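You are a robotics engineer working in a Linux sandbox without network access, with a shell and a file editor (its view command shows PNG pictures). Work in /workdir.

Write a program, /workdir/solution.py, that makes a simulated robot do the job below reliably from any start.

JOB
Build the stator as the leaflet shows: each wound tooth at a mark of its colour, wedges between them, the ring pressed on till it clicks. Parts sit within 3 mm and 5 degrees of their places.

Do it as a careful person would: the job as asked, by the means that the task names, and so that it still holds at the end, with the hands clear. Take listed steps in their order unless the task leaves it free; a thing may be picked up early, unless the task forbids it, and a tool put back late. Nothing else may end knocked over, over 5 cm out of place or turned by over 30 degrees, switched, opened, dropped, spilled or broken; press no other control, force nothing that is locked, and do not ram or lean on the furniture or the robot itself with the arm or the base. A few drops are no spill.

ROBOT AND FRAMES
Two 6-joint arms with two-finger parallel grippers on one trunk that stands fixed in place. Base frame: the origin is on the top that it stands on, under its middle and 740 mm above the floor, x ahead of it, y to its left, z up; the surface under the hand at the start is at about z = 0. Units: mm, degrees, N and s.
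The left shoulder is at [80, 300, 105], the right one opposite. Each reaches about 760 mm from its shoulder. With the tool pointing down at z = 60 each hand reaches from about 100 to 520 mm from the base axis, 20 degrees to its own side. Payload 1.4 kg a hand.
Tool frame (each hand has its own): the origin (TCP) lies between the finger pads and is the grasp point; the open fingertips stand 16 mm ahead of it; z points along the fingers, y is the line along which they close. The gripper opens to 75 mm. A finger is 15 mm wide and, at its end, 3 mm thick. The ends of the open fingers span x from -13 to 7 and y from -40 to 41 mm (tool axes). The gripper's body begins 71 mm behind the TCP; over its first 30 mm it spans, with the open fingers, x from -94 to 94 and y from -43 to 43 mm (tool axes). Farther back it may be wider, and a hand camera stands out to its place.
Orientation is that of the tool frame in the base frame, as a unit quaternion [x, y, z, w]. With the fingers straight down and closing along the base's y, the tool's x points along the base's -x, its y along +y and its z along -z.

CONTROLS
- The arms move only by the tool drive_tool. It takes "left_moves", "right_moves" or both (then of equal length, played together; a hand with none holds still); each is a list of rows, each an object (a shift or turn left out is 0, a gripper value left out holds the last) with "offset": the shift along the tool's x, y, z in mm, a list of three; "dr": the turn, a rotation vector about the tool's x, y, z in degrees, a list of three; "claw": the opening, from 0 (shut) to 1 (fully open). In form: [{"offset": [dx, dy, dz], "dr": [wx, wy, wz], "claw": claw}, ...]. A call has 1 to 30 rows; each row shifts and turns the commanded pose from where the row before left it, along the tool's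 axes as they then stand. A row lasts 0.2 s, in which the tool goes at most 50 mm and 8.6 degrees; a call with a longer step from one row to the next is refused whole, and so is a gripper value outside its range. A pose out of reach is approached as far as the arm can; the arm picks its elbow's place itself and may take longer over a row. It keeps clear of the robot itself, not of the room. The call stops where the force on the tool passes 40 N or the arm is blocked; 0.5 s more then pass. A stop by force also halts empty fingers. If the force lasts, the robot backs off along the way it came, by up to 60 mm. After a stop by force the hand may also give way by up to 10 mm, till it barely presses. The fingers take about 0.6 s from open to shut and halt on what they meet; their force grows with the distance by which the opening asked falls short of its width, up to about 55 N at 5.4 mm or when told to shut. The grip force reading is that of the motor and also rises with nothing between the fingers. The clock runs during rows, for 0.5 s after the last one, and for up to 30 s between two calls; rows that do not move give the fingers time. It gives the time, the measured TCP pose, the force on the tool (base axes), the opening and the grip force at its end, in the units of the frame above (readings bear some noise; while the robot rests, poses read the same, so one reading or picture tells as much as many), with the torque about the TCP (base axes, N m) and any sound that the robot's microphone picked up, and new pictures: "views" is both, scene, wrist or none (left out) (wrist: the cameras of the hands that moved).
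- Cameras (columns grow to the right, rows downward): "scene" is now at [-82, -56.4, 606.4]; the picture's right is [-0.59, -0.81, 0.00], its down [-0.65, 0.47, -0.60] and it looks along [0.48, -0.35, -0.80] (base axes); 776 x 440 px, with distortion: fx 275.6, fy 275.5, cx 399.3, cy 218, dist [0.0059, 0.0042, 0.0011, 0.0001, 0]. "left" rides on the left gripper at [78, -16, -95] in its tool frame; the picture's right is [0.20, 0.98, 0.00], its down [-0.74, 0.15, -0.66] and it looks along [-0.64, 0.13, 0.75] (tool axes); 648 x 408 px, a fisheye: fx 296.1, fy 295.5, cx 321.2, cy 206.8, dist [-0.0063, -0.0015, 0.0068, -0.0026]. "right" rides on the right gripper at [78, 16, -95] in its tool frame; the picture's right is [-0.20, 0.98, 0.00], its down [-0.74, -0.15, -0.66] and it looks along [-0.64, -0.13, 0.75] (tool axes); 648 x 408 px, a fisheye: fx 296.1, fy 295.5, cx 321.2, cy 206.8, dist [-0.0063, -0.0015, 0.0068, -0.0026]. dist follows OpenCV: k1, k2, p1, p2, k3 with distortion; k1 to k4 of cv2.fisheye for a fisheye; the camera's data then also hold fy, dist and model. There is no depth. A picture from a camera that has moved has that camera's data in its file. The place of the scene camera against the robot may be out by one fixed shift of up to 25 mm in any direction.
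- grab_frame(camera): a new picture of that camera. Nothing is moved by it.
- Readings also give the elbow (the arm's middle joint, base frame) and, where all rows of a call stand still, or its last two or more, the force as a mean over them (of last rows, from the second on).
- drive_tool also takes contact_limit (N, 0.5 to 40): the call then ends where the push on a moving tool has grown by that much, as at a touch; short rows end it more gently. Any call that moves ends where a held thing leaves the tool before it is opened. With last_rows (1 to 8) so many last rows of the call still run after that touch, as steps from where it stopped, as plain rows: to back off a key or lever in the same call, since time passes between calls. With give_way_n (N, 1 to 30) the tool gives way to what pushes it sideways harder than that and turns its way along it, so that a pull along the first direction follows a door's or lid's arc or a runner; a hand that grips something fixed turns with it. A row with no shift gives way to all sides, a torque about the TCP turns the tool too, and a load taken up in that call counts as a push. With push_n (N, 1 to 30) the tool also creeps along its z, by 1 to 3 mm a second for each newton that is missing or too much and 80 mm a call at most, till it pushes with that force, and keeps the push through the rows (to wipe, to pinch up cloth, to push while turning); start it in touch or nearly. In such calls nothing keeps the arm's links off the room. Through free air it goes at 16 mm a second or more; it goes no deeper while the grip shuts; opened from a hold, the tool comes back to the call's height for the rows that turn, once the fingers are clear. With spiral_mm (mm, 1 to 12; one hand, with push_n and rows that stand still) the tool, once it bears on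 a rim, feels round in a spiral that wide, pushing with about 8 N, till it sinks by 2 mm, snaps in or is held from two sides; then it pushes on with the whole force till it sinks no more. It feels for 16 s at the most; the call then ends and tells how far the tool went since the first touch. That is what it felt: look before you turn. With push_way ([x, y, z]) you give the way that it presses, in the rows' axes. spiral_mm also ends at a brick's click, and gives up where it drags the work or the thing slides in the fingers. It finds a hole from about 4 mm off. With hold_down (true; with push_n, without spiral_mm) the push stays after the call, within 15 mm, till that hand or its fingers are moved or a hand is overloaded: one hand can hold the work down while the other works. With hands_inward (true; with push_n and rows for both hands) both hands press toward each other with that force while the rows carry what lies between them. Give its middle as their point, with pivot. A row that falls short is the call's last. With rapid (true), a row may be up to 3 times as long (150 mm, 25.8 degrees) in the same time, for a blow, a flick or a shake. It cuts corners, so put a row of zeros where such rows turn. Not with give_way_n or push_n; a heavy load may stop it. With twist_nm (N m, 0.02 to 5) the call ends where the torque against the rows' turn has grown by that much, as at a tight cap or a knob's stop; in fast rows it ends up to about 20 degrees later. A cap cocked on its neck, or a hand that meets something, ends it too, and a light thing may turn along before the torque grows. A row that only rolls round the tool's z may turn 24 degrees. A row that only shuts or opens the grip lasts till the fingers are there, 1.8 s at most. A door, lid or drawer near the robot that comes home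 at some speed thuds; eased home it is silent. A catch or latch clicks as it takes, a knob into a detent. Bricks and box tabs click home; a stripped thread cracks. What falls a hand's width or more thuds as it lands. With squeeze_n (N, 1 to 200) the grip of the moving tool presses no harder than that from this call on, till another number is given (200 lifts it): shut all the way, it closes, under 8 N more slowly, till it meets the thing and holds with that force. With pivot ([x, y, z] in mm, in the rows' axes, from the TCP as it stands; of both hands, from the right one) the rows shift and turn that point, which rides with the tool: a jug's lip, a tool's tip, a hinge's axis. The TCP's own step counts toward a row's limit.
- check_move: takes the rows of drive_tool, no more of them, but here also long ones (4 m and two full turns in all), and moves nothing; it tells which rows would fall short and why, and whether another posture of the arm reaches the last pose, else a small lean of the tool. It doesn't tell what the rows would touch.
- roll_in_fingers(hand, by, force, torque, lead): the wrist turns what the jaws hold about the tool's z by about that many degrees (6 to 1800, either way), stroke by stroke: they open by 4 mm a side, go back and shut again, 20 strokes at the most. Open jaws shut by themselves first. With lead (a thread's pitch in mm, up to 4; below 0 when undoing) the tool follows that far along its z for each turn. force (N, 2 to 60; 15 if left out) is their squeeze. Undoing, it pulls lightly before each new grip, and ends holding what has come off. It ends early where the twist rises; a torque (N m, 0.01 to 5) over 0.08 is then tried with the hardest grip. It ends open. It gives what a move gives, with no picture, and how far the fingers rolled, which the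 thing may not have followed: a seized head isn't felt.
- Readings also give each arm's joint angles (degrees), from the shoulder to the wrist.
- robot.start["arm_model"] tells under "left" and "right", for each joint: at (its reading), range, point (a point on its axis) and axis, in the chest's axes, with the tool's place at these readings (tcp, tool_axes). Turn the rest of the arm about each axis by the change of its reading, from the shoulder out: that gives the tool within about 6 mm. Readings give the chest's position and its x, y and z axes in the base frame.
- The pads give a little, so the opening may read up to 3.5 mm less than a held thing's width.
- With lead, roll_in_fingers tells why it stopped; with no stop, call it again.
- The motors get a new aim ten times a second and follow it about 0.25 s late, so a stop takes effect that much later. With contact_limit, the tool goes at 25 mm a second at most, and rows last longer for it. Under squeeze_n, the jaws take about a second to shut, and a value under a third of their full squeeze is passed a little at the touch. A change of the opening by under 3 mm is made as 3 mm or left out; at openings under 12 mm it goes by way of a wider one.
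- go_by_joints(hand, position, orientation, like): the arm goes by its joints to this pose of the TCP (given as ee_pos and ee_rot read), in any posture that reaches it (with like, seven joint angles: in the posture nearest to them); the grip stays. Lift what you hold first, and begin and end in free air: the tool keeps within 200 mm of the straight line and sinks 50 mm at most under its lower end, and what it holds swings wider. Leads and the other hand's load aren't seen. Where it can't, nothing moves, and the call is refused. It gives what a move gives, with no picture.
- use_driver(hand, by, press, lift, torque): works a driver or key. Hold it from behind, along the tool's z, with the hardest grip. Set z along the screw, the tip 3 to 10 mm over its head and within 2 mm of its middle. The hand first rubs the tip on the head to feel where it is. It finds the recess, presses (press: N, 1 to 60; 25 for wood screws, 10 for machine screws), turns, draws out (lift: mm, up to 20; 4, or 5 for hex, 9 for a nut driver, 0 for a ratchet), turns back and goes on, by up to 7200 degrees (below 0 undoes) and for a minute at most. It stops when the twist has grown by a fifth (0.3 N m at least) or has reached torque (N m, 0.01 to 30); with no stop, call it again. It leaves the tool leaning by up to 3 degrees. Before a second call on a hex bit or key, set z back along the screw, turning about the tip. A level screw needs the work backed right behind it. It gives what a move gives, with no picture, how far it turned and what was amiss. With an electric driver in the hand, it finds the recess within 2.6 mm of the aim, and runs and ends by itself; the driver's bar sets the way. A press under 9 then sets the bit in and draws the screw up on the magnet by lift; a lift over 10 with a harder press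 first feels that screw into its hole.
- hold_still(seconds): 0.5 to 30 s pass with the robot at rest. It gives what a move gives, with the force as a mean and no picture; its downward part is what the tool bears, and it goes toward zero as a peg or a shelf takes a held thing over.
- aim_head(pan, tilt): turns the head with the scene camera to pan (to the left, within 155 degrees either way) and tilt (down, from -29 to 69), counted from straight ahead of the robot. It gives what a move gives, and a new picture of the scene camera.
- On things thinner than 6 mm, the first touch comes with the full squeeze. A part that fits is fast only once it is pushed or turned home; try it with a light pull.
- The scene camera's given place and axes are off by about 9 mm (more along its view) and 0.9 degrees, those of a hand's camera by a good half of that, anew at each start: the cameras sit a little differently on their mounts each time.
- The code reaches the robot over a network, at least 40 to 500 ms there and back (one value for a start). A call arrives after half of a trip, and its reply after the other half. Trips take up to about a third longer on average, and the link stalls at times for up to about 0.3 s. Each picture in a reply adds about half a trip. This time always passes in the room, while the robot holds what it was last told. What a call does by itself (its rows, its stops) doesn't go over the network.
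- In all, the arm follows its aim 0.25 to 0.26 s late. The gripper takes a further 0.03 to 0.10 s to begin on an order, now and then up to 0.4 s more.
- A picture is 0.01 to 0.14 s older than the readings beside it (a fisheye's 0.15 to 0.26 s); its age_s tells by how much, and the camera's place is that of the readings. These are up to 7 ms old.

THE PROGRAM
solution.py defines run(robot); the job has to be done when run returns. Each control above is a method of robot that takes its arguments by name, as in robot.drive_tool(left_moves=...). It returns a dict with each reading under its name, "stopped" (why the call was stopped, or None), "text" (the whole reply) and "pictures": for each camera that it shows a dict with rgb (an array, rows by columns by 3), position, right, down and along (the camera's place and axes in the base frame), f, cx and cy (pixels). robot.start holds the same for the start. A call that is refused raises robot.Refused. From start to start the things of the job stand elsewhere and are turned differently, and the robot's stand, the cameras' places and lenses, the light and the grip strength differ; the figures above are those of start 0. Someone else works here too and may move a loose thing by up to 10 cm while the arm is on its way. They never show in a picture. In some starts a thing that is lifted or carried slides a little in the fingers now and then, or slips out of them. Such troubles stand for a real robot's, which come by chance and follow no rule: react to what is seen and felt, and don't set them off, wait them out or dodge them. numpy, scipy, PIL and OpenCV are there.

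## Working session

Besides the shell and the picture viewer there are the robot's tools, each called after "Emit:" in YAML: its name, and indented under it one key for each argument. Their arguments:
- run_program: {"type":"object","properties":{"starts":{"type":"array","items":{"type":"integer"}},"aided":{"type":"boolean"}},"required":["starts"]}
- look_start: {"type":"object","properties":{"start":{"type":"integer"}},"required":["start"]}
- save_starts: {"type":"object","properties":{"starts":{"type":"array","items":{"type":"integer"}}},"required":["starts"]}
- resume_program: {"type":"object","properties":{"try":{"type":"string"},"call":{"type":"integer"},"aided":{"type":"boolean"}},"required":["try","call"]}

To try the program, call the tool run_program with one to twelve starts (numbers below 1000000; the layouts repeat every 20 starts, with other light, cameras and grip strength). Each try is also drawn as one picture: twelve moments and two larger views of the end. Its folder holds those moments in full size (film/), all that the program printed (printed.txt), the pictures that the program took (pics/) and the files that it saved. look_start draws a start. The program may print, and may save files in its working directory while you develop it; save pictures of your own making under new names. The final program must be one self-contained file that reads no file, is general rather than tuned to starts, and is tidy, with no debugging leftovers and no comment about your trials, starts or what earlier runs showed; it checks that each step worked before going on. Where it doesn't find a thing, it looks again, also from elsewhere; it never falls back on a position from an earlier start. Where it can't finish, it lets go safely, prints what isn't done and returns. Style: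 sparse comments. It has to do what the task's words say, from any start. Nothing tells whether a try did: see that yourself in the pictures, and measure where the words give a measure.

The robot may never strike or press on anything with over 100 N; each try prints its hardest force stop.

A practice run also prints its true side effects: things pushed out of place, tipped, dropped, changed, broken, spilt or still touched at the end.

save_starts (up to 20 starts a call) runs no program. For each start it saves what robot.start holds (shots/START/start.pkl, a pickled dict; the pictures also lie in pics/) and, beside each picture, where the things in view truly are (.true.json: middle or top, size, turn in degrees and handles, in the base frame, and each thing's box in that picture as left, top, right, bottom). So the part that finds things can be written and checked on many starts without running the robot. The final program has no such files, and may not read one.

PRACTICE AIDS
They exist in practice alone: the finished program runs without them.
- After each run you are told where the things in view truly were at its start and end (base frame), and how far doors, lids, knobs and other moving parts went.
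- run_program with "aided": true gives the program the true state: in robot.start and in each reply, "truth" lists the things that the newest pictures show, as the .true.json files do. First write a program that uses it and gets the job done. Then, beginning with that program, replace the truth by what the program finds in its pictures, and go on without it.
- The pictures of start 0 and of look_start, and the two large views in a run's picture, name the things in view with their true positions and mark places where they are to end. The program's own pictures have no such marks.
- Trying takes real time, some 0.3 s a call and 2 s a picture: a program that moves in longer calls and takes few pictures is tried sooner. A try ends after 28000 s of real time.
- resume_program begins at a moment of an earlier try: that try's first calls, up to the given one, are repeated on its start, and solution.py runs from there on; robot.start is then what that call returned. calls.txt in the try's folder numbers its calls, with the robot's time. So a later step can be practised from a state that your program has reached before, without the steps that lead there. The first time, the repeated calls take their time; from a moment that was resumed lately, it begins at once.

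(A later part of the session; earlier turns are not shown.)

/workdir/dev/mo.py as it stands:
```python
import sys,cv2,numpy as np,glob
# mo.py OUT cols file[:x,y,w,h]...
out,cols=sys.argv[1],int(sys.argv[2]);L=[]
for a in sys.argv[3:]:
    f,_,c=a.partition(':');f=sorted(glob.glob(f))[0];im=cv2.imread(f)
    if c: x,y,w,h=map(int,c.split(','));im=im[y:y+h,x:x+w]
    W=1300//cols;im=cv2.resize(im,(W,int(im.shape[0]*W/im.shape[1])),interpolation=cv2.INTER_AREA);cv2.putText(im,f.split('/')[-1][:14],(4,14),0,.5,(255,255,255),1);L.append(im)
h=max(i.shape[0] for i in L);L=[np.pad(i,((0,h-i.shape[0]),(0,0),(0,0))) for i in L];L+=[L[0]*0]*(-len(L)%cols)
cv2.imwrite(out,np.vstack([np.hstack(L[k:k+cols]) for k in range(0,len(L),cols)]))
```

```bash
cd /workdir && sed -n 450,890p src/g_job.py
```

```text
        for entry.aside in (0, 0, 0, 1.2, -1.2, -2.4, 2.4):
            entry.sight()
            if {WEDGES: entry.wedge, RINGS: entry.ring}.get(seat.kind, entry.tooth)():
                break
            entry.slide(entry.top, entry.nose()[0], 15)
        else:
            raise Trouble(f'the {seat.kind.name} does not go in')
        self.release(arm, 6 if seat.kind is RINGS else 9)
        seat.filled, self.reviewed = True, False
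        if seat.kind is WEDGES:
            self.centre(arm, seat)
        elif seat.kind is not RINGS:
            self.confirm(arm, seat)

    def release(self, arm, wider):
        arm.held = None
        if arm.bears():
            arm.move([arm.q])
        arm.grip(arm.width + wider)
        arm.slide(arm.pose @ shift(z=-25), pivot=TIP)
        arm.rise()

    # ------------------------------------------------------------ checking

    def glance(self, arm):
        """A picture whose camera is placed against the housing, and the housing's pose as the arm sees it."""
        view = arm.look()
        fit = self.fit_housing(view)
        if fit.score > 0.5:
            self.frame.learn(arm, view, fit)
        housing = fit.pose if fit.score > 0.4 else self.housing
        view.camera = inv(housing) @ view.camera
        note('glance', view, fit)
        return view, housing

    def overlook(self, arm, seat):
        """A glance at a seat from close by and from the side."""
        crown = apply(self.housing @ seat.pose, seat.kind.crown)
        broadside = (bearing(crown - self.housing[:3, 3]) - bearing(crown - arm.base)) % 180 - 90
        self.use(arm).travel(self.viewpoint(arm, crown, broadside, 50), 60)
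        return self.glance(arm)

    def handy(self, seat):
        return self.nearest((self.housing @ seat.pose)[:3, 3])

    def examine(self, seat, views):
        """The pose of a part against its seat, or None, and whether that is sure. The first view shows it best."""
        shape, others = seat.kind.shape, [(HOUSING, np.eye(4))] + self.stator(np.eye(4), seat)
        if len(views) > 1:
            spread, reaches, bias = (4, 1.5, 4, 2, 5, 3), (8, 5, 3, 2), 1.4
        elif seat.kind is WEDGES:  # one picture cannot tell its height or lean from its play
            spread, reaches, bias = (4, 1.5, 0.3, 0.3, 0.3, 3), (5, 3, 2), 1.4
        else:
            spread, reaches, bias = (1.5, 1.5, 5, 1.5, 1.5, 3), (5, 3, 2), 1.15
        seated = Fit([(view, shape) for view in views], seat.pose, spread, others, reaches)
        fit = likeliest(views[0], shape, seated, [seat.pose @ error for error in ASTRAY], others, bias)
        note('confirm', views, [seated, fit], fit, seat, self)
        if fit.score < 0.36:
            return None, False
        error, sharp = inv(seat.pose) @ fit.pose, fit is seated and np.linalg.inv(fit.information)[0, 0] < 0.3
        return error, sharp or seat.kind is not WEDGES or error[2, 3] > 8

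    def confirm(self, arm, seat):
        """Sees that a part has gone home, and pushes it down if it has not."""
        for _ in range(4):
            view, housing = self.glance(arm)
            error, sure = self.examine(seat, [view])
            if not sure:
                view, housing = self.overlook(arm, seat)
                error, _ = self.examine(seat, [view])
            if error is None:
                seat.filled = False
                raise Trouble(f'the {seat.kind.name} is not in its place')
            if moved(error, seat.kind.crown)[2] < 2.5:
                return housing, error
            self.push_down(arm, housing, seat, error)
        raise Trouble(f'the {seat.kind.name} does not go home')

    def centre(self, arm, seat):
        """Sees that a wedge, which has play, stands in the middle of its slot."""
        for window in np.linspace(1.4, 2.6, 8):
            housing, error = self.confirm(arm, seat)
            if abs(moved(error, WEDGES.crown)[0]) < window:
                return
            if arm is self.handy(seat):
                Entry(self, arm, seat, housing).recentre(error)
            else:
                arm = self.handy(seat)
                self.overlook(arm, seat)

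    def errors(self):
        """Each part's pose against its seat, as seen from all sides."""
        wedges = sorted(self.steps[3], key=lambda seat: self.handy(seat).parked)
        views, errors = {seat: self.overlook(self.handy(seat), seat)[0] for seat in wedges}, {}
        for seat in itertools.chain(*self.steps[:4]):
            wedges.sort(key=lambda wedge: apart(wedge.pose, seat.pose))
            errors[seat], _ = self.examine(seat, [views[wedge] for wedge in wedges])
        return errors

    def review(self):
        """Goes over the whole stator, since a wedge that moves shifts the teeth that hold its neighbours."""
        for rounds_left, window in zip(range(6, -1, -1), np.linspace(1.9, 2.7, 7)):
            if self.reviewed:
                return
            errors = self.errors()
            self.faults = [seat for seat, error in errors.items() if error is None or seat.amiss(error, window)]
            note('review', [(bearing(seat.pose[:, 0]), errors[seat]) for seat in self.faults], self)
            self.reviewed = not (self.faults and rounds_left)
            for seat in [] if self.reviewed else self.faults:
                self.mend(self.handy(seat), seat, errors[seat])

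    def mend(self, arm, seat, error):
        _, housing = self.overlook(arm, seat)
        if error is None:
            self.confirm(arm, seat)
        elif seat.kind is not WEDGES or moved(error, WEDGES.crown)[2] > 1.3:
            self.push_down(arm, housing, seat, error)
        else:
            Entry(self, arm, seat, housing).recentre(error)

    def push_down(self, arm, housing, seat, error):
        M, height = housing @ seat.pose @ error, moved(error, seat.kind.crown)[2]
        spot = shift(*apply(M, seat.kind.crown)) @ turn('z', bearing(M[:, 0]))
        ways = fingering(arm, [spot @ turn('z', yaw) for yaw in range(0, 360, 45)])
        if not ways:
            raise Trouble('a part is out of reach')
        tool = ways[0][1]
        arm.grip(0)
        arm.slide(shift(z=max(0, spot[2, 3] + 12 - arm.lowest(arm.pose)[2])) @ arm.pose, pivot=TIP)
        arm.slide(shift(z=20) @ tool, pivot=TIP)
        arm.slide(shift(z=5) @ tool, 10, TIP)
        arm.settle(shift(z=5) @ tool, TIP, 1.5)
        home = arm.joints(shift(z=-height) @ tool)
        for force in (0, 10, 0):
            press([arm], [home], force)
            note('pushed', height, (apply(tool, TIP) - apply(arm.pose, TIP)), arm.reply[arm.hand + '_ft_force'])
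        arm.rise()
        arm.grip(50)

    def find_ring(self, arm):
        """The housing's pose as the arm sees it, and the ring's pose on it."""
        view, seat = arm.look(), self.steps[-1][0]
        housing = self.fit_housing(view)
        place = housing.pose if housing.score > 0.4 else self.housing
        others = [(HOUSING, place)] + self.stator(place, seat)
        ring = Fit([(view, RING)], place @ seat.pose, (4, 4, 3, 2, 2, 0.1), others)
        note('ring', view, housing, ring, seat, self)
        return place, ring.pose if ring.score > 0.3 else None

    def press_ring(self):
        """Presses with both hands at opposite points, since one alone only tips the ring."""
        self.review()
        for arm in self.arms:
            arm.park()
        ring, postures = self.housing @ self.steps[-1][0].pose, []
        choices = stances(self.arms, ring, self.stator(skip=self.steps[-1][0]))
        if not choices:
            raise Trouble('the ring is out of reach')
        for arm, tool in zip(self.arms, choices[next(self.presses) % len(choices)]):
            arm.travel(arm.pose_at(arm.joints(shift(z=32) @ tool, apply(tool, TIP) + (0, 0, 32))), 40)
            place, seen = self.find_ring(arm)
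            seen = place @ self.steps[-1][0].pose if seen is None else seen
            tool = shift(*apply(seen @ inv(ring) @ tool, TIP) - apply(tool, TIP)) @ tool
            arm.grip(0)
            arm.slide(shift(z=6) @ tool, 10, TIP)
            arm.settle(shift(z=5) @ tool, TIP, 1.5)
            postures.append(arm.joints(tool))
            note('stance', arm.hand, tilt(arm.pose @ DOWN), arm.q, apply(inv(seen) @ arm.pose, TIP))
        for force in (1, 4, 8, 12, 16, 20):
            reply = press(self.arms, postures, force)
            note('press', force, *[np.r_[apply(arm.pose, TIP) - apply(arm.pose_at(q), TIP), reply[arm.hand + '_ft_force']] for arm, q in zip(self.arms, postures)], reply.get('heard'))
            if self.clicked or reply['stopped']:
                break
        if not reply['stopped']:
            press(self.arms, postures, 0)
        for arm in self.arms:
            arm.rise()
        for arm in self.arms[::-1]:
            arm.park()

    def put_down(self, arm, seats=()):
        """Leaves the held part on the mat, best where it can be taken for one of the seats."""
        part = arm.held
        for _, there in self.stopovers(part, arm, arm.hold, seats):
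            tool = there @ inv(arm.hold)
            above = arm.leaning(shift(z=40) @ tool)
            if above is not None and arm.possible(arm.route(above) + [arm.joints(tool)]):
                break
        else:
            raise Trouble(f'there is no room to put the {part.kind.name} down')
        note('stand', there[:2, 3], tilt(there), tilt(tool @ DOWN))
        arm.travel(above)
        self.measure(arm, arm.look())
        tool = there @ inv(arm.hold)
        arm.slide(shift(z=max(-6, 2 - apply(tool, PALM)[:, 2].min())) @ tool, 6)
        part.pose, part.pocket = there, None
        self.loose.append(part)
        self.release(arm, 16)

    def let_go(self, arm):
        """Leaves what a hand holds on the mat."""
        try:
            arm.rise()
            self.put_down(arm)
        except Trouble:
            note('trouble', 'cannot put down', self)
            for spot in self.spots(arm.held) if arm.held else ():
                middle = apply(arm.pose @ arm.hold, arm.held.kind.shape.middle)
                tool = shift(*spot - middle[:2], 5 - arm.lowest(arm.pose)[2]) @ arm.pose
                if arm.solve(tool) is not None and arm.move(arm.route(tool)):
                    break
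        finally:
            if arm.held:
                self.release(arm, 16)

    def shove(self, part):
        """Pushes a part that cannot be gripped into the open, with the shut fingers."""
        arm, start, _ = self.sweep(part, self.arms)
        self.use(arm).travel(arm.pose_at(arm.climb(start)[-1]), 60)
        self.inspect(arm, part)
        arm, start, end = self.sweep(part, [arm])
        arm.travel(arm.pose_at(arm.climb(start)[-1]), 0)
        arm.slide(shift(z=30) @ start, 15, TIP)
        arm.settle(shift(z=30) @ start, TIP, 2)
        arm.slide(start, 8, TIP)
        note('shove', start[:3, 3], end[:3, 3], apply(arm.pose, TIP) - apply(start, TIP), arm.reply[arm.hand + '_ft_force'])
        arm.slide(end, 8, TIP)
        note('shove', apply(arm.pose, TIP) - apply(end, TIP), arm.reply[arm.hand + '_ft_force'])
        arm.slide(shift(*(start - end)[:3, 3] / 5) @ end, 8, TIP)
        arm.rise()
        self.forget()

    def sweep(self, part, arms):
        """An arm, and the poses between which its fingertips push a part clear."""
        obstacles, corners, found = self.bodies(part) + FEET, apply(part.pose, part.kind.shape.corners), []
        least = min(0, room(corners, obstacles))  # the part itself shows how far the obstacles are misplaced
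        for heading, arm in itertools.product(range(0, 360, 30), arms):
            frame = shift(*part.middle[:2], min(part.heights[0] + 14, part.middle[2])) @ turn('z', heading)
            way = frame[:3, 0] * 70
            spot = (part.middle + way)[:2]
            merit = (sum(room(corners + way * share, obstacles, 40) for share in (0.2, 0.5, 0.8)) + min(spot[0], 120)
                     + min(distance_matrix([spot], POSTS).min(), 200) - max(np.linalg.norm(spot - arm.base[:2]), 400)) / 3
            behind = frame @ shift(apply(inv(frame), corners)[:, 0].min() - 14)
            frames = [behind @ turn('x', side) @ turn('y', lean) @ turn('z', yaw)
                      for side in (0, 22, -22, 40, -40) for lean in (0, -20) for yaw in (90, -90)]
            for cost, tool in fingering(arm, frames):
                points = apply(tool, hand_points(0))
                gap = min(room(points + way * share, obstacles) for share in (0, 0.5, 1))
                if gap > least + 3 and room(points, [(part.kind.shape, part.pose)]) > 3:
                    found.append((cost / 2 + crowding(arm, tool) - min(gap, 8) - merit, arm, tool, shift(*way) @ tool))
        for _, arm, start, end in sorted(found, key=lambda each: each[0]):
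            path = [arm.solve(start), arm.solve(end)]
            if (all(q is not None and arm_clear(arm, q, self.bodies(part)) for q in path)
                    and self.use(arm).possible(arm.route(start) + path + arm.climb(end))):
                return arm, start, end
        raise Trouble(f'the {part.kind.name} is out of reach')

    def advance(self):
        """Moves one part on: into its seat, or to where it can be taken better."""
        seats = next(filter(None, map(empty, self.steps)))
        if seats[0].kind is RINGS:
            self.review()
        if not self.parts(seats[0].kind):
            self.survey(seats[0].kind)
        part, seat = self.choose(seats)
        hemmed = len(self.failures(part)) % 3 == 2 and part.pocket is None and part.kind is not RINGS
        self.setbacks.append((part.middle, None))
        if hemmed:
            return self.shove(part)
        arm, seat = self.take(part, seat, seats)
        self.setbacks.pop()
        return self.put_down(arm, seats) if seat is None else self.insert(arm, seat)

    def persist(self, action, progress, goal):
        """Repeats an action until the progress reaches the goal, starting afresh after any trouble."""
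        best, idle, reason = progress(), 0, 'there is no progress'
        while progress() < goal:
            if sum(arm.knocks for arm in self.arms) > KNOCKS:
                raise Trouble('the arms keep meeting something')
            if idle == PATIENCE:
                raise Trouble(reason)
            try:
                action()
            except Trouble as trouble:
                note('trouble', trouble, self)
                reason = str(trouble)
                self.mishaps += [arm.pose[:3, 3] * (1, 1, 0) for arm in self.arms if not arm.parked]
                for arm in self.arms:
                    if arm.held:
                        with contextlib.suppress(Trouble):
                            self.let_go(arm)
                self.forget()
            best, idle = max(best, progress()), 0 if progress() > best else idle + 1

    def build(self):
        self.persist(self.prepare, lambda: self.prepared, True)
        seats = list(itertools.chain(*self.steps))
        self.persist(self.advance, lambda: sum(seat.filled for seat in seats), len(seats))
        self.persist(self.press_ring, lambda: self.clicked, True)
        self.reviewed = False
        self.persist(self.review, lambda: self.reviewed, True)
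        if self.faults:
            raise Trouble('a part does not stay in its place')

    def undone(self):
        wanting = [f'{len(empty(step))} x {step[0].kind.name} to set' for step in self.steps if empty(step)]
        wanting += [f'a {seat.kind.name} to seat better' for seat in self.faults if seat.filled]
        return ', '.join(wanting + ['the ring to press home'] * (not self.clicked)) or 'the last check'


class Entry:
    """Brings a held part into its seat. Heights are those of the part's nose."""

    def __init__(self, job, arm, seat, housing):
        self.job, self.arm, self.seat, self.kind, self.housing = job, arm, seat, seat.kind, housing
        self.top, self.bottom = arm.clear - 4 + self.kind.nose[2], apply(seat.pose, self.kind.nose)[2]
        self.aside = 0  # how far to the side it aims

    def sight(self):
        before, self.housing = self.arm.hold, self.job.sight(self.arm)
        if placing(self.arm, self.kind, self.arm.hold, self.housing @ self.seat.pose)[0] == np.inf:
            raise Trouble(f'the {self.kind.name} lies wrongly in the fingers')
        if twist(before, self.arm.hold) > 60:
            self.arm.travel(self.aim(self.top))
            self.housing = self.job.sight(self.arm)

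    def aim(self, height, outward=0.0):
        goal = self.housing @ self.seat.pose @ shift(outward, self.aside, height - self.bottom)
        return self.arm.pose_at(self.arm.joints(goal @ inv(self.arm.hold), apply(goal, self.kind.nose)))

    def slide(self, height, outward, speed):
        self.arm.slide(self.aim(height, outward), speed, apply(self.arm.hold, self.kind.nose))

    def settle(self, height, outward, within, up=3.0):
        return self.arm.settle(self.aim(height, outward), apply(self.arm.hold, self.kind.nose), within, up)

    def nose(self):
        """How far the nose is out from its place, how far aside, and how deep in the mouth."""
        x, y, z = moved(inv(self.housing @ self.seat.pose) @ self.arm.pose @ self.arm.hold, self.kind.nose)
        note('down', self)
        return x, y, self.kind.mouth - self.bottom - z

    def depth(self):
        return self.nose()[2]

    def deepest(self):
        """How low the nose can go before the fingers meet the stator."""
        fingers = apply(inv(self.arm.hold), finger_points(self.arm.span))[:, 2].min()
        return max(self.kind.mouth + 2 + self.kind.nose[2] - fingers, self.bottom)

    def engaged(self):
        """Whether the dovetail is so deep in its slot that the tooth may be let go."""
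        outward, aside, depth = self.nose()
        return depth > 9 and abs(outward) < 5 and abs(aside) < 9

    def feel(self):
        self.arm.drive(still(3), push_n=8, spiral_mm=4, push_way=(-self.arm.pose[2, :3]).tolist())
        self.arm.lag = np.zeros(6)

    def tooth(self):
        self.settle(100, -1.5, 1.5, 5)
        self.slide(RIM + 8, 0.5, 15)
        if not self.settle(RIM + 7, 0.5, 1.5):
            return False
        self.sight()
        self.settle(RIM + 7, 0, 0.8, 4)
        self.slide(self.deepest(), 0, 6)
        if not self.engaged() and self.depth() > 0:
            self.feel()
        return self.engaged()

    def wedge(self):
        """The thin edge is lowered outside the teeth and slid in between them, which parts them."""
        outside = 22
        self.slide(84, outside, 15)
        self.settle(83, outside, 1.5)
        self.sight()
        self.settle(83, outside, 1.2, 4)
        self.slide(66.5, outside, 8)
        if not self.settle(66.5, outside, 3, 1.5):
            return False
        for height, speed in ((66.5, 6), (54, 6), (36, 10), (0, 10)):
            self.slide(max(height, self.deepest()), 0, speed)
            outward, aside, depth = self.nose()
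            if self.arm.bears() or np.hypot(outward, aside) > 7:
                return depth > 30
        return depth > 15

    def recentre(self, error):
        """Takes a standing wedge by its top and moves it to the middle of its slot."""
        arm, home, outward = self.arm, self.housing @ self.seat.pose, moved(error, WEDGES.crown)[0]
        frame, arm.span, _, _ = WEDGES.grips[0]
        arm.hold = min((inv(frame @ turn('z', flip) @ DOWN @ PAD) for flip in (0, 180)),
                       key=lambda hold: abs(inverse(arm.hand, home @ inv(hold))[5]))
        low = self.deepest()
        arm.travel(self.aim(low + 18, outward), arm.span + 12)
        self.settle(low + 14, outward, 1.5)
        self.slide(low, outward, 6)
        self.settle(low - 0.5, outward, 2, 1.2)
        miss = apply(inv(home) @ arm.pose, TIP) - apply(inv(home) @ self.aim(low, outward), TIP)
        note('regrip', miss)
        if (np.abs(miss) > (5, 4, 3)).any():
            return arm.rise()
        arm.grip(0, 15)
        if abs(arm.width - arm.span) < 4:
            arm.grip(0)
            x, _, z = (inv(home) @ arm.pose @ arm.hold)[:3, 3] + (-0.8 * outward, 0, self.bottom)
            if tilt(error) > 2.5:  # its foot is caught between the teeth
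                self.slide(z + 45, x, 8)
                note('lifted', self)
            self.slide(z + 3, x, 6)
            self.settle(z + 2, x, 0.7, 1.5)
        note('regrip', arm.width, self.depth())
        self.job.release(arm, max(9, arm.span + 7 - arm.width))

    def ring(self):
        self.slide(90, 0, 15)
        self.settle(88, 0, 1.0)
        self.sight()
        self.slide(71, 0, 10)
        self.sight()
        if not self.settle(69, 0, 0.8):
            return False
        self.slide(56, 0, 6)
        if self.depth() < 2:
            self.feel()
        return self.depth() > 2


def run(robot):
    job = Job(robot)
    try:
        job.build()
    except Trouble as trouble:
        print(f'Not done: {job.undone()}; {trouble}.')
    note('end', job)
    for arm in job.arms:
        try:
            arm.park()
        except Trouble as trouble:
            print(f'Not done: {trouble}.')
```

```bash
cd /workdir && cat src/d_arm.py; cat dev/x_1038.py; cat /tmp/t2.py
```

```text
# ---------------------------------------------------------------- arms

PLAY = np.array([0.27, 0.68, 0.5, 0.42, 0.42, 0.38])  # how far friction makes each joint trail its command
STIFFNESS = np.array([80, 80, 80, 10, 10, 10.0])  # N m per radian
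PARKED = np.array([0, -25, 60, 83, 0, 0.0])
LOOKOUT = np.array([-12, 80, 84, 0.0])
CLEAR = 97  # nothing on the table stands higher
TIP = np.array([-2.5, 0, 16])  # between the fingertips
PALM = np.vstack([box(np.linspace(-94, 94, 19), np.linspace(-43, 43, 9), [-71]),
                  box((-94, 94), (-43, 0, 43), (-86, -101))])


def tool_pose(reply, hand):
    M = shift(*reply[hand + '_ee_pos'])
    M[:3, :3] = Rotation.from_quat(reply[hand + '_ee_rot']).as_matrix()
    return M


def drawn_back(q, other):
    """A high posture with the yaw of q, its roll halfway to that of another."""
    return np.r_[q[0], PARKED[1:5], (q[5] + other[5]) / 2]


def still(count):
    return [{'offset': [0, 0, 0]} for _ in range(count)]


def finger_points(opening, between=False):
    """Points on the fingers, and perhaps midway between them, in the tool frame."""
    points = []
    for z in (16, 11, 5, -2, -11, -19, -27, -36, -45, -58):
        back, inner, outer = (np.interp(-z, (-16, 10.8, 45, 71), values)
                              for values in ((-8.5, -31.8, -63.1, -87), (0, 0.7, 3.1, 5), (2.8, 7.7, 21.7, 24)))
        ys = [side * (opening / 2 + y) for side in (-1, 1) for y in (inner, outer)]
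        points.append(box(np.linspace(back, 3.6, 5), ys + [0] * between, [z]))
    return np.vstack(points)


def hand_points(opening):
    return np.vstack([finger_points(opening, True), PALM])


class Arm:
    """Moves one hand in true coordinates: the joints' readings plus their estimated offsets."""

    def __init__(self, robot, hand):
        self.robot, self.hand, self.base = robot, hand, BASE[hand]
        self.offsets, self.lag = np.zeros(6), np.zeros(6)
        self.mount = inv(tool_pose(robot.start, hand)) @ camera_pose(robot.start['pictures'][hand])
        self.heard = ''
        self.read(robot.start)
        self.parked = self.aloft = False
        self.held = self.hold = None  # the part in the fingers, and its pose in the tool frame
        self.span, self.steepest, self.screens, self.knocks = 0, 87.4, [], 0

    def read(self, reply):
        self.reply, self.q = reply, inverse(self.hand, tool_pose(reply, self.hand))
        self.width = reply[self.hand + '_width']
        self.heard += str(reply.get('heard') or '')

    @property
    def pose(self):
        return self.pose_at(self.q)

    @property
    def clear(self):
        """The height at which the hand and its load travel."""
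        return CLEAR + (self.held.kind.droop if self.held else 0)

    def pose_at(self, q):
        return forward(self.hand, q + self.offsets)

    def allows(self, q):
        return (LOWEST < q).all() and (q < HIGHEST).all() and q[3] < self.steepest - 60 / (q[2] - 13.8)

    def solve(self, M):
        """The joint readings that put the tool at M, or None."""
        q = inverse(self.hand, M) - self.offsets
        return q if self.allows(q) else None

    def leaning(self, M, most=45, pivot=None):
        """M, leant outward about the pivot as little as brings it in reach, or None."""
        if self.solve(M) is not None:
            return M
        wrist = (M @ inv(WRIST_TO_TOOL))[:3, 3] - self.base
        frame = shift(*(M[:3, 3] if pivot is None else pivot)) @ turn('z', bearing(wrist))
        outward = np.clip((230 - np.hypot(*wrist[:2])) / 20, 0, 3)  # near the base, leaning alone gains no height

        def leant(angle):
            return frame @ shift(outward * angle) @ turn('y', -angle) @ inv(frame) @ M

        for angle in (*range(4, most, 4), most):
            if self.solve(leant(angle)) is not None:
                for step in (2, 1, 0.5, 0.25):
                    if angle > step and self.solve(leant(angle - step)) is not None:
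                        angle -= step
                return leant(angle)
        return None

    def joints(self, M, pivot=None):
        roll = inverse(self.hand, M)[5] - self.offsets[5]
        excess = np.sign(roll) * np.clip(abs(roll) - HIGHEST[5] + 0.5, 0, 4)
        M = self.leaning(M @ turn('z', 1.5 * excess), pivot=pivot)
        if M is None:
            raise Trouble('a pose is out of reach')
        return self.solve(M)

    def bend(self, q, force):
        """How far the commands must lead the soft joints for the fingertips to press straight down."""
        levers = [apply(self.pose_at(q + axis), TIP)[2] - apply(self.pose_at(q), TIP)[2] for axis in np.eye(6)]
        return -np.degrees(force * np.degrees(levers) / 1000 / STIFFNESS)

    def lowest(self, M, load=None):
        """The lowest point of the fingers and their load, with the tool at M."""
        if load is None:
            load = apply(self.hold, self.held.kind.shape.corners) if self.held else np.zeros((0, 3))
        points = apply(M, np.vstack([hand_points(self.width), load]))
        return points[points[:, 2].argmin()]

    def line(self, start, end, pivot=None):
        """Joint readings along a straight line; pivot is in the tool frame."""
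        change = to_vector(inv(start) @ end)
        n = int(np.linalg.norm(change[:3]) / 20) + 1
        poses = [start @ from_vector(change * (k + 1) / n) for k in range(n)]
        return [self.joints(M, None if pivot is None else apply(M, pivot)) for M in poses]

    def climb(self, M, load=None):
        """The way up from M to where the hand clears everything, and away from the arm's own base."""
        low = self.lowest(M, load)
        path = self.line(M, shift(z=self.clear - low[2]) @ M, apply(inv(M), low)) if low[2] < self.clear - 8 else []
        top = self.pose_at(path[-1]) if path else M
        out = (top[:3, 3] - self.base) * [1, 1, 0]
        if np.linalg.norm(out) < 190:
            path.append(self.joints(shift(*unit(out) * 210 - out) @ top))
        return path

    def route(self, M):
        """Up, across and down to M."""
        down = [*self.climb(M)[::-1], self.joints(M)]
        if self.aloft:
            return [drawn_back(down[0], self.q), *down]
        up = [self.q, *self.climb(self.pose)]
        return up[1:] + self.across(up[-1], down[0]) + down

    def across(self, start, end):
        """Stations between two postures that keep the arm off the screens and its load from dipping."""
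        stations = []
        if abs(start[0] - end[0]) > 30:  # an arc would swing wide
            middle = self.pose_at((start + end) / 2)
            out = (self.pose_at(start)[:2, 3] + self.pose_at(end)[:2, 3]) / 2 - self.base[:2]
            middle[:2, 3] = self.base[:2] + unit(out) * max(np.linalg.norm(out), 240)
            stations = [] if self.leaning(middle) is None else [self.joints(middle)]
        legs = np.vstack([np.linspace(a, b, 6)[1:] for a, b in zip([start, *stations], [*stations, end])])[:-1]
        if min(map(self.leeway, legs)) < min(45, self.leeway(start) - 5, self.leeway(end) - 5):
            note('detour')
            return [drawn_back(start, end), drawn_back(end, start)]
        poses = [self.pose_at(q) for q in legs]
        lows = [self.lowest(M) for M in poses]
        if min(low[2] for low in lows) > self.clear - 10:
            return stations
        return [self.joints(shift(z=max(0, self.clear - low[2])) @ M, low) for M, low in zip(poses, lows)]

    def leeway(self, q):
        return room(bulk(self.hand, q + self.offsets), self.screens, 60)

    def rows(self, path, speed=45, swing=8.3):
        """Rows along a path of joint readings, each led by the play of the joints that move."""
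        rows, q, lag, way = [], self.q, self.lag, np.zeros(6)
        for goal in path:
            moving = np.abs(goal - q) > 0.03
            start, way = q + lag, np.where(moving, np.sign(goal - q), way)
            q, lag = goal, np.where(moving, PLAY * way, np.clip(lag, -PLAY, PLAY))
            for n in itertools.count(1):
                poses = [forward(self.hand, start + (q + lag - start) * k / n) for k in range(n + 1)]
                steps = np.array([to_vector(inv(A) @ B) for A, B in zip(poses, poses[1:])])
                if (np.linalg.norm(steps.reshape(n, 2, 3), axis=2) < [speed, swing]).all():
                    break
            rows += [{'offset': step[:3].tolist(), 'dr': step[3:].tolist()} for step in steps]
        return rows, q + lag, way

    def possible(self, path):
        """Whether the robot's own body leaves the path free."""
        reply = self.robot.check_move(**{self.hand + '_moves': self.rows(path, 250, 60)[0][:30]})
        note('check', reply['text'][:150])
        return 'fall short' not in reply['text']

    def drive(self, rows, **options):
        try:
            self.read(self.robot.drive_tool(**{self.hand + '_moves': rows}, **options))
        except self.robot.Refused as refusal:
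            raise Trouble(f'a move was refused: {refusal}') from refusal
        if self.held and (self.width < self.span - 6 or 'left the tool' in self.reply['text']):
            self.read(self.robot.hold_still(seconds=1))  # the fingers may catch it again
            name, self.span, self.lag = self.held.kind.name, self.width, np.zeros(6)
            if self.width > 3:
                raise Trouble(f'the {name} has shifted in the fingers')
            self.held = None
            raise Trouble(f'the {name} has slipped out')
        return not self.reply['stopped'] and 'out of reach' not in self.reply['text']

    def move(self, path, opening=None, speed=45, **options):
        self.parked = self.aloft = False
        for _ in range(3):
            rows, aim, way = self.rows(path, speed)
            if opening is not None:
                rows[0]['claw'] = opening / 75
            before = path[-2] if len(path) > 1 else self.q
            done = all(self.drive(rows[k:k + 30], **options) for k in range(0, len(rows), 30))
            followed = way * (self.q - before) > 0.05
            free = np.where(followed, PLAY * way, np.clip(aim - self.q, -PLAY, PLAY))
            self.lag = (aim - self.q if self.bears() else free) * done
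            if 'joint 4 at its end' not in self.reply['text']:
                break
            self.jump(np.minimum(self.q, HIGHEST - 1))  # the command has run ahead of the wrist
            self.steepest = max(self.steepest - 0.5, 85.4)
            path = path[np.linalg.norm(np.array(path) - self.q, axis=1).argmin():]
        return done

    def jump(self, q):
        """Goes to a posture whatever the last command was."""
        M, angles = forward(self.hand, q), self.reply[self.hand + '_joint angles']
        try:
            self.read(self.robot.go_by_joints(hand=self.hand, position=M[:3, 3].tolist(), like=angles,
                                              orientation=Rotation.from_matrix(M[:3, :3]).as_quat().tolist()))
            self.lag = q - self.q
        except self.robot.Refused:
            self.lag = np.zeros(6)
        note('jump', q, self.lag)

    def travel(self, M, opening=None):
        for _ in range(2):
            if self.move(self.route(M), opening):
                return
            if self.reply['stopped']:
                self.knocks += 1
                break
        raise Trouble('the way is blocked')

    def slide(self, M, speed=25, pivot=None, **options):
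        return self.move(self.line(self.pose, M, pivot), speed=speed, **options)

    def settle(self, M, point=(0, 0, 0), within=1.0, height=3.0):
        """Works against the joints' friction until a point of the tool is where it would be at M.

        Returns whether the tool hangs free."""
        for _ in range(6):
            miss, q = apply(M, point) - apply(self.pose, point), self.joints(M, apply(M, point))
            if self.bears():
                break
            if np.hypot(*miss[:2]) > 3 or abs(miss[2]) > height or twist(self.pose, self.pose_at(q)) > 1.2:
                done = self.move([np.where(np.abs(q - self.q) > 0.15, q, self.q)])
            elif np.hypot(*miss[:2]) > within:  # yaw and elbow stick least
                axes = np.eye(6)[[0, 2]]
                J = np.array([apply(self.pose_at(self.q + axis), point) - apply(self.pose, point) for axis in axes])
                done = self.move([self.q + 0.8 * np.linalg.solve(J[:, :2].T, miss[:2]) @ axes])
            else:
                break
            if not done:
                break
        note('settled', _, apply(self.pose, point) - apply(M, point), self.reply[self.hand + '_ft_force'])
        return not self.bears()

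    def bears(self):
        """Whether the tool presses down or sideways by more than the joints' friction accounts for."""
        x, y, z = self.reply[self.hand + '_ft_force']
        return max(z, np.hypot(x, y) - 4) > 6 + 1000 / np.linalg.norm(self.pose[:2, 3] - self.base[:2])

    def touch_down(self, M, ground, speed):
        """Goes down past M till the fingertips touch; returns how much higher than reckoned the ground lies."""
        self.slide(M, speed)
        press([self], [self.joints(shift(z=ground - self.lowest(M)[2] - 4) @ M)], 4)
        height = self.lowest(self.pose)[2] - ground
        note('table', height, self.reply[self.hand + '_ft_force'])
        if height > 9:
            raise Trouble('a finger has landed on something')
        return height

    def rise(self):
        for _ in range(3):
            try:
                path = self.climb(self.pose)
            except Trouble:  # a joint is at its end
                path = [np.clip(self.q - (0, 6, 0, 0, 0, 0), LOWEST + 3, HIGHEST - 3)]
            if path:
                self.move(path)

    def withdraw(self, q):
        """Goes to a high posture, drawing back before it turns."""
        for attempt in range(3):
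            if not self.aloft:
                self.rise()
            if attempt == 2:
                self.jump(drawn_back(self.q, self.q))
            self.aloft = self.move([q] if self.aloft else [drawn_back(self.q, q), q])
            if self.aloft:
                return
        raise Trouble(f'the {self.hand} arm cannot withdraw')

    def park(self):
        if not self.parked:
            self.withdraw(PARKED)
            self.parked = True

    def grip(self, opening, force=200):
        self.drive([{'offset': [0, 0, 0], 'claw': min(1.0, opening / 75)}], squeeze_n=force)

    def look(self):
        picture = self.robot.grab_frame(camera=self.hand)['pictures'][self.hand]
        return View(picture, self.pose @ self.mount, [(fingers_shape(self.width), inv(self.mount))])

    def learn_mount(self):
        """Finds the fingers in the hand's own pictures."""
        sights = []
        for opening in (15, 41, 75):
            self.grip(opening)
            picture = self.robot.grab_frame(camera=self.hand)['pictures'][self.hand]
            sights.append((View(picture, np.eye(4)), fingers_shape(self.width, DARK)))
        guesses = [inv(self.mount) @ shift(*d) for d in ((0, 0, 0), (7, 0, -7), (-7, 0, 7), (0, 7, 0), (0, -7, 0))]
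        fit = max((Fit(sights, guess, (5, 5, 5, 0.4, 0.4, 0.4), reaches=(16, 12, 8, 5, 3, 2)) for guess in guesses),
                  key=lambda each: each.score)
        note('mount', fit.score, to_vector(self.mount @ fit.pose))
        if fit.score > 0.4:
            self.mount = inv(fit.pose)
        return fit.score > 0.4


def press(arms, postures, force):
    """Presses down with the fingertips, which bear on the work in these postures."""
    plans = [arm.rows([q + arm.bend(q, force)], 6, 2) for arm, q in zip(arms, postures)]
    count = max(len(plan[0]) for plan in plans) + 2
    moves = {arm.hand + '_moves': (plan[0] + still(count))[:count] for arm, plan in zip(arms, plans)}
    reply = arms[0].robot.drive_tool(**moves)
    for arm, plan in zip(arms, plans):
        arm.read(reply)
        arm.lag = np.zeros(6) if reply['stopped'] else plan[1] - arm.q
    return reply


class Frame:
    """A running estimate of both arms' joint offsets and of the housing's place."""

    def __init__(self, arms, housing):
        self.arms = arms
        self.state = np.r_[np.zeros(12), housing[:2, 3], bearing(housing[:, 0])]
        self.covariance = np.diag(np.square([1.5] * 12 + [15, 15, 1.5]))

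    def housing(self, state=None):
        x, y, yaw = (self.state if state is None else state)[12:]
        return shift(x, y) @ turn('z', yaw)

    def learn(self, arm, view, fit):
        seen, first = arm.mount @ inv(view.camera) @ fit.pose, 6 * self.arms.index(arm)

        def error(state):
            return to_vector(inv(self.housing(state)) @ forward(arm.hand, arm.q + state[first:first + 6]) @ seen)

        miss = error(self.state)
        J = np.stack([error(self.state + d / 100) - miss for d in np.eye(15)], 1) * 100
        noise = 9 * np.linalg.inv(fit.information) + np.diag(np.square([1.5] * 3 + [0.3] * 3))
        gain = self.covariance @ J.T @ np.linalg.inv(J @ self.covariance @ J.T + noise)
        self.state = self.state - gain @ miss
        self.covariance = self.covariance - gain @ J @ self.covariance
        for k, each in enumerate(self.arms):
            each.offsets = self.state[6 * k:6 * k + 6]
def run(robot):
    ROB[0]=rb=Tap(robot)
    try:
        st=dict(rb.start);st['pictures']={h:rb.grab_frame(camera=h)['pictures'][h] for h in('left','right')};rb.start=st
        job=Job(rb)
        for arm in job.arms: arm.learn_mount();arm.park()
        H=shift(434.5,-145.3)@turn('z',-15);job.frame=Frame(job.arms,H)
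        seats=[s for step in job.steps[:3] for s in step]
        last=min(seats,key=lambda s:np.linalg.norm((job.housing@s.pose)[:2,3]-(376,-150)))
        for s in seats: s.filled=s is not last
        W=Shape(housing_solids()+[(apply(s.pose,c),m) for s in seats if s.filled for c,m in tooth_solids(s.kind.shape.keys[0])],COLOURS)
        for arm in job.arms[::-1]:
            job.use(arm)
            for roll in(-70,0,70):
                arm.travel(job.viewpoint(arm,apply(job.housing,(0,0,40)),roll,150),75);v=arm.look()
                g=match(v,W,[job.housing],60,[])[0][1];g=Fit([(v,W)],g,(20,20,20,3,3,5),[],(16,10,6,4,3,2)).pose
                f=Fit([(v,HOUSING)],g,(20,20,20,3,3,5),job.stator(g),(6,4,3,2));log('acq %s %.2f %s'%(arm.hand,f.score,f1(to_vector(f.pose))))
                if f.score>.4: job.frame.learn(arm,v,f)
        log(f1(job.frame.state))
        sight=Job.sight
        def sight2(self,arm):
            H=sight(self,arm);t=near(rb,arm.pose@arm.hold,'blue')
            own=apply(inv(H@last.pose)@arm.pose@arm.hold,(0,0,34))
            true=apply(inv(shift(434.5,-145.3)@turn('z',-175)@shift(58.2,0,8)),t['centre'])
            log('      own %s true %s yaw %s tilt %s rot %s q %s'%(f1(own),f1(true),t['yaw'],t['tilt'],f1(to_vector(inv(H@last.pose)@arm.pose@arm.hold)[3:]),f1(arm.q)))
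            keep('x',arm.look(),housing=self.housing,H=H,tool=arm.pose,hold=arm.hold,width=arm.width,mount=arm.mount,seat=last.pose)
            return H
        Job.sight=sight2
        job.persist(job.advance,lambda:int(last.filled),1)
        note('end',job)
    except Exception: log(_tb.format_exc());print('crash')
import sys,pickle,glob
sys.path.insert(0,'/workdir/dev')
exec(open('/workdir/dev/sol.py').read());exec(open('/workdir/dev/dbg.py').read())
st0=pickle.load(open(sorted(glob.glob('/workdir/shots/*/start.pkl'))[0],'rb'))
class R:
    start=st0
    def grab_frame(s,camera): return st0
job=restore(R(),'/workdir/runs/066_start1038/state_32.pkl')
part=job.parts(TEETH[2])[0];seat=empty(job.steps[2])[0]
for p in picks(job.arms,part,job.bodies(part))[:40]:
    c,h=placing(p.arm,part.kind,p.hold,job.housing@seat.pose)
    goal=shift(z=RIM-21.4)@job.housing@seat.pose;q=inverse(p.arm.hand,goal@inv(h))-p.arm.offsets
    if p.final: print(p.arm.hand,'w',p.width,'cost %.1f'%p.cost,'tilt %.0f'%tilt(p.tool@DOWN),'q',p.arm.solve(p.tool).round(),'placing %.1f'%c,q.round())
```

```bash
cd /workdir && ls runs/064_start1025/pics | tail -5; python -c "
import cv2
print(cv2.imread('runs/064_start1025/film.png').shape, cv2.imread('runs/064_start1025/film/11_1003s.png').shape)"; cat dev/t_mv.py; cat runs/064_start1025/printed.txt | head; tail -3 runs/064_start1025/calls.txt | cut -c1-200
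```

```text
696_right.png
698_right.json
698_right.png
700_right.json
700_right.png
(1000, 1280, 3) (400, 640, 3)
from t_c import *
import time,json
np.set_printoptions(precision=1,suppress=True,linewidth=200)
st0=pickle.load(open(sorted(glob.glob('/workdir/shots/*/start.pkl'))[0],'rb'))
MOUNTS={h:inv(tool_pose(st0,h))@camera_pose(st0['pictures'][h]) for h in('left','right')}
SEATS=[[turn('z',40*k)@shift(58.2,0,8) for k in range(f,9,3)] for f in range(3)]+[[turn('z',20+40*k)@shift(57.2,0,8) for k in range(9)],[shift(z=55.5)]]
KINDS=TEETH+[WEDGES,RINGS]
def block(v,widths=(60,)):
    best=None
    for h,M in MOUNTS.items():
      for w in widths:
        f=Fit([(View(v.lens,np.eye(4)),fingers_shape(w,DARK))],inv(M),(5,5,5,.4,.4,.4),reaches=(16,12,8,5,3,2))
        if best is None or f.score>best[0]: best=f.score,f.pose,w
    v.blockers=[(fingers_shape(best[2]),best[1])];return best[0]
def bodies(ring,skip=None):
    return [(HOUSING,np.eye(4))]+[(k.shape,p) for k,ps in zip(KINDS[:4+ring],SEATS) for p in ps if p is not skip]
def describe(e):
    return np.r_[apply(e,(0,0,39))-(0,0,39),to_vector(e)[3:]]
if __name__=='__main__':
    P='/workdir/runs/060_start1005/pics/'
    for ring,ids in((0,(642,644,646,648,650,652,654,656,660,662)),(1,(697,699,701,703,705,707,709,714,717,719))):
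        V=[]
        for n in ids:
            L=json.load(open(P+'%d_right.json'%n));L['rgb']=cv2.imread(P+'%d_right.png'%n)[:,:,::-1]
            v=View(L,camera_pose(L));s=block(v)
            H=shift(434,-145)@turn('z',bearing(np.array([491-434,-161+145])))
            if V: H=H0
            sh=WOUND
            g=match(v,WOUND,[H],25,[])[0][1] if not V else H
            f=Fit([(v,sh)],g,(10,10,10,2,2,2),[(s_,g@M) for s_,M in bodies(ring) if s_ in(WEDGE,RING)],(16,10,6,4,3,2))
            f=Fit([(v,sh)],f.pose,(10,10,10,2,2,2),[(s_,f.pose@M) for s_,M in bodies(ring) if s_ in(WEDGE,RING)],(6,4,3,2))
            H0=f.pose;print(n,'%.2f %.2f'%(s,f.score),to_vector(f.pose))
            v.camera=inv(f.pose)@v.camera
            if f.score>.5: V.append(v)
        pickle.dump([(v.lens,v.camera,v.blockers[0][1]) for v in V],open('/tmp/v1005_%d.pkl'%ring,'wb'))
        for k,seat in enumerate(SEATS[3]):
            t0=time.time();f=Fit([(v,WEDGE) for v in V],seat,(4,1.5,4,2,5,3),bodies(ring,seat),(8,5,3,2))
            print(k,'%.2f'%f.score,describe(inv(seat)@f.pose),'%.1f'%(time.time()-t0))
647 974.8 s drive_tool
648 974.9 s grab_frame
649 1003.3 s drive_tool
```

View /workdir/runs/064_start1025/film.png

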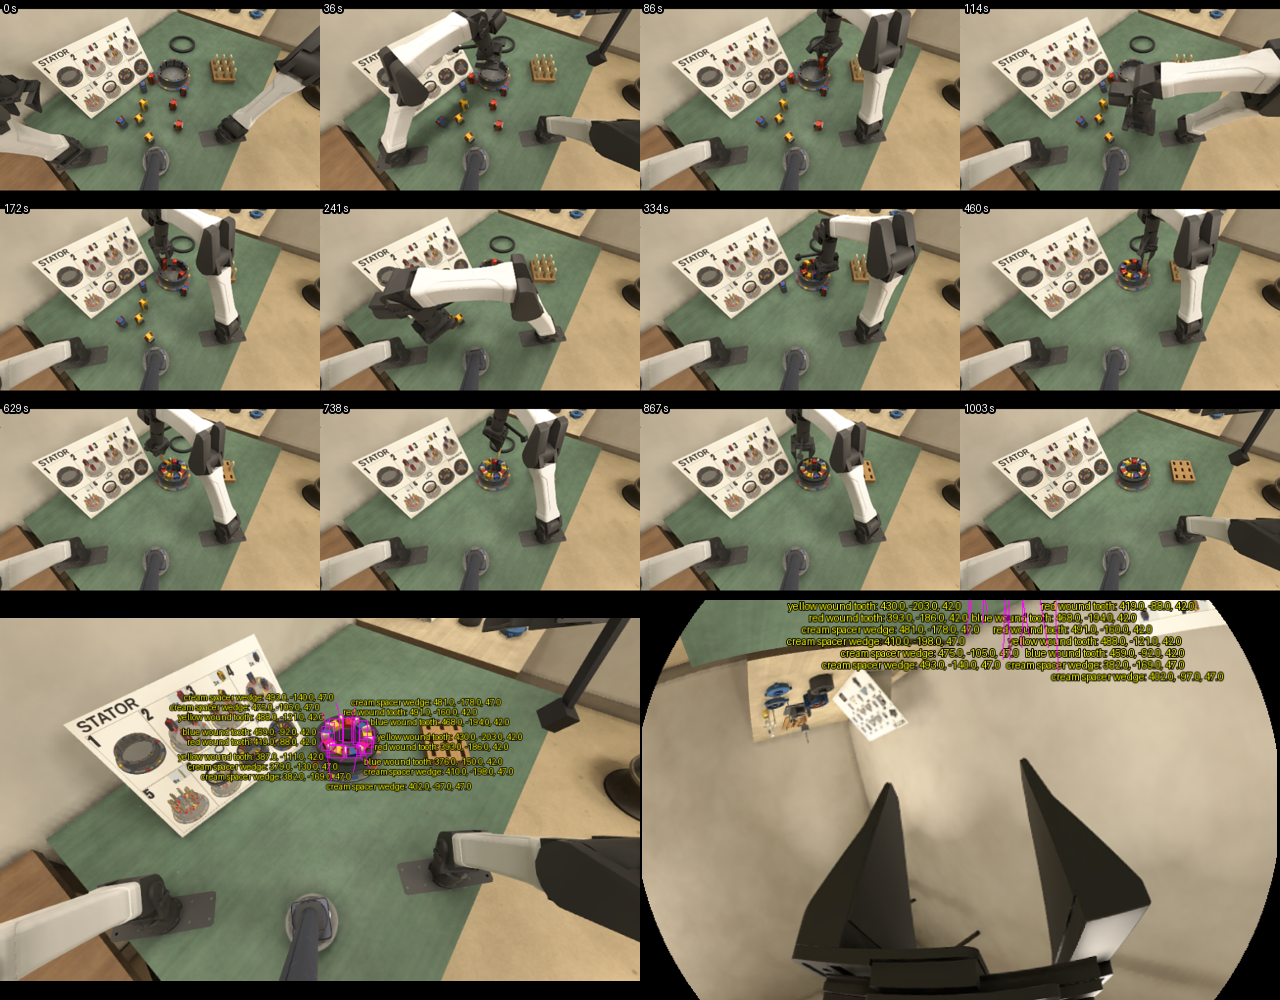

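```bash
cd /workdir && fs=""; for s in 1025 1029 1032 1034 1038 1020 1021 1023 1027 1031 1035 1039; do f=$(ls runs/064_start$s/pics/*_{left,right}.png 2>/dev/null | sort -V | tail -1); echo $s $f $(cat runs/064_start$s/printed.txt | head -3); fs="$fs $f:100,0,450,330"; done; python dev/mo.py /tmp/m.png 4 $fs
```

```text
1025 runs/064_start1025/pics/700_right.png
1029 runs/064_start1029/pics/2622_left.png
1032 runs/064_start1032/pics/651_left.png
1034 runs/064_start1034/pics/739_right.png
1038 runs/064_start1038/pics/1751_right.png Not done: 1 x blue tooth to set, 2 x wedge to set, the ring to press home; the blue tooth is not in its place.
1020 runs/064_start1020/pics/660_right.png
1021 runs/064_start1021/pics/888_left.png
1023 runs/064_start1023/pics/929_right.png
1027 runs/064_start1027/pics/760_left.png
1031 runs/064_start1031/pics/937_left.png
1035 runs/064_start1035/pics/741_left.png
1039 runs/064_start1039/pics/821_right.png
```

View /tmp/m.png

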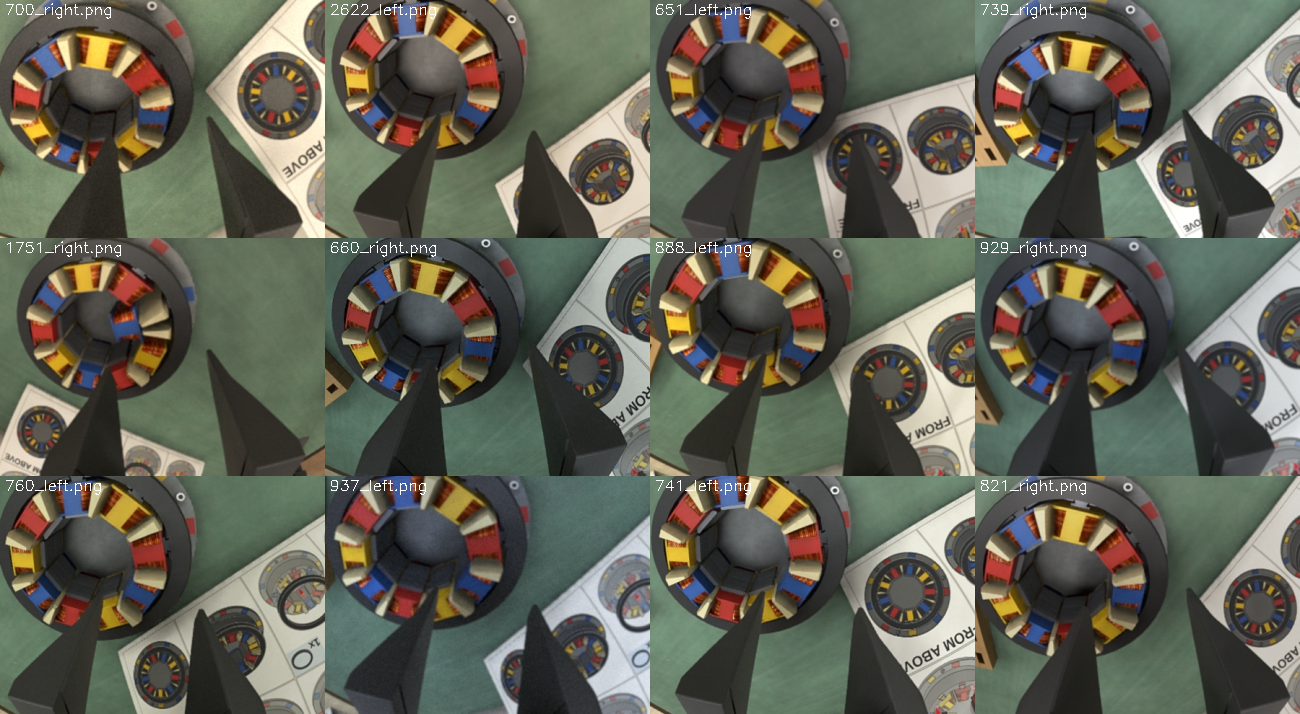

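```bash
cd /workdir && for s in 1025 1029 1032 1034 1038 1020 1021 1023 1027 1031 1035 1039; do echo $s $(tail -1 runs/064_start$s/calls.txt) chk $(grep -c check_move runs/064_start$s/calls.txt) grabs $(grep -c grab_frame runs/064_start$s/calls.txt); done; ls runs/064_start1029/pics/*scene.png; ls runs/064_start1029/film
```

```text
1025 649 1003.3 s drive_tool chk 12 grabs 131
1029 2564 1412.0 s drive_tool chk 1878 grabs 164
1032 602 965.5 s drive_tool chk 28 grabs 130
1034 687 1131.5 s drive_tool chk 10 grabs 129
1038 1680 3162.8 s drive_tool chk 30 grabs 430
1020 612 908.6 s drive_tool chk 27 grabs 128
1021 835 1102.3 s drive_tool chk 70 grabs 157
1023 877 993.2 s drive_tool chk 306 grabs 129
1027 707 1133.2 s drive_tool chk 45 grabs 136
1031 884 1004.5 s drive_tool chk 234 grabs 128
1035 685 1378.0 s drive_tool chk 20 grabs 146
1039 770 1126.9 s drive_tool chk 36 grabs 145
runs/064_start1029/pics/000_scene.png
runs/064_start1029/pics/017_scene.png
runs/064_start1029/pics/036_scene.png
runs/064_start1029/pics/1109_scene.png
runs/064_start1029/pics/1858_scene.png
runs/064_start1029/pics/1881_scene.png
00_0s.png
01_44s.png
02_111s.png
03_160s.png
04_244s.png
05_355s.png
06_504s.png
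07_662s.png
08_815s.png
09_953s.png
10_1174s.png
11_1412s.png
```

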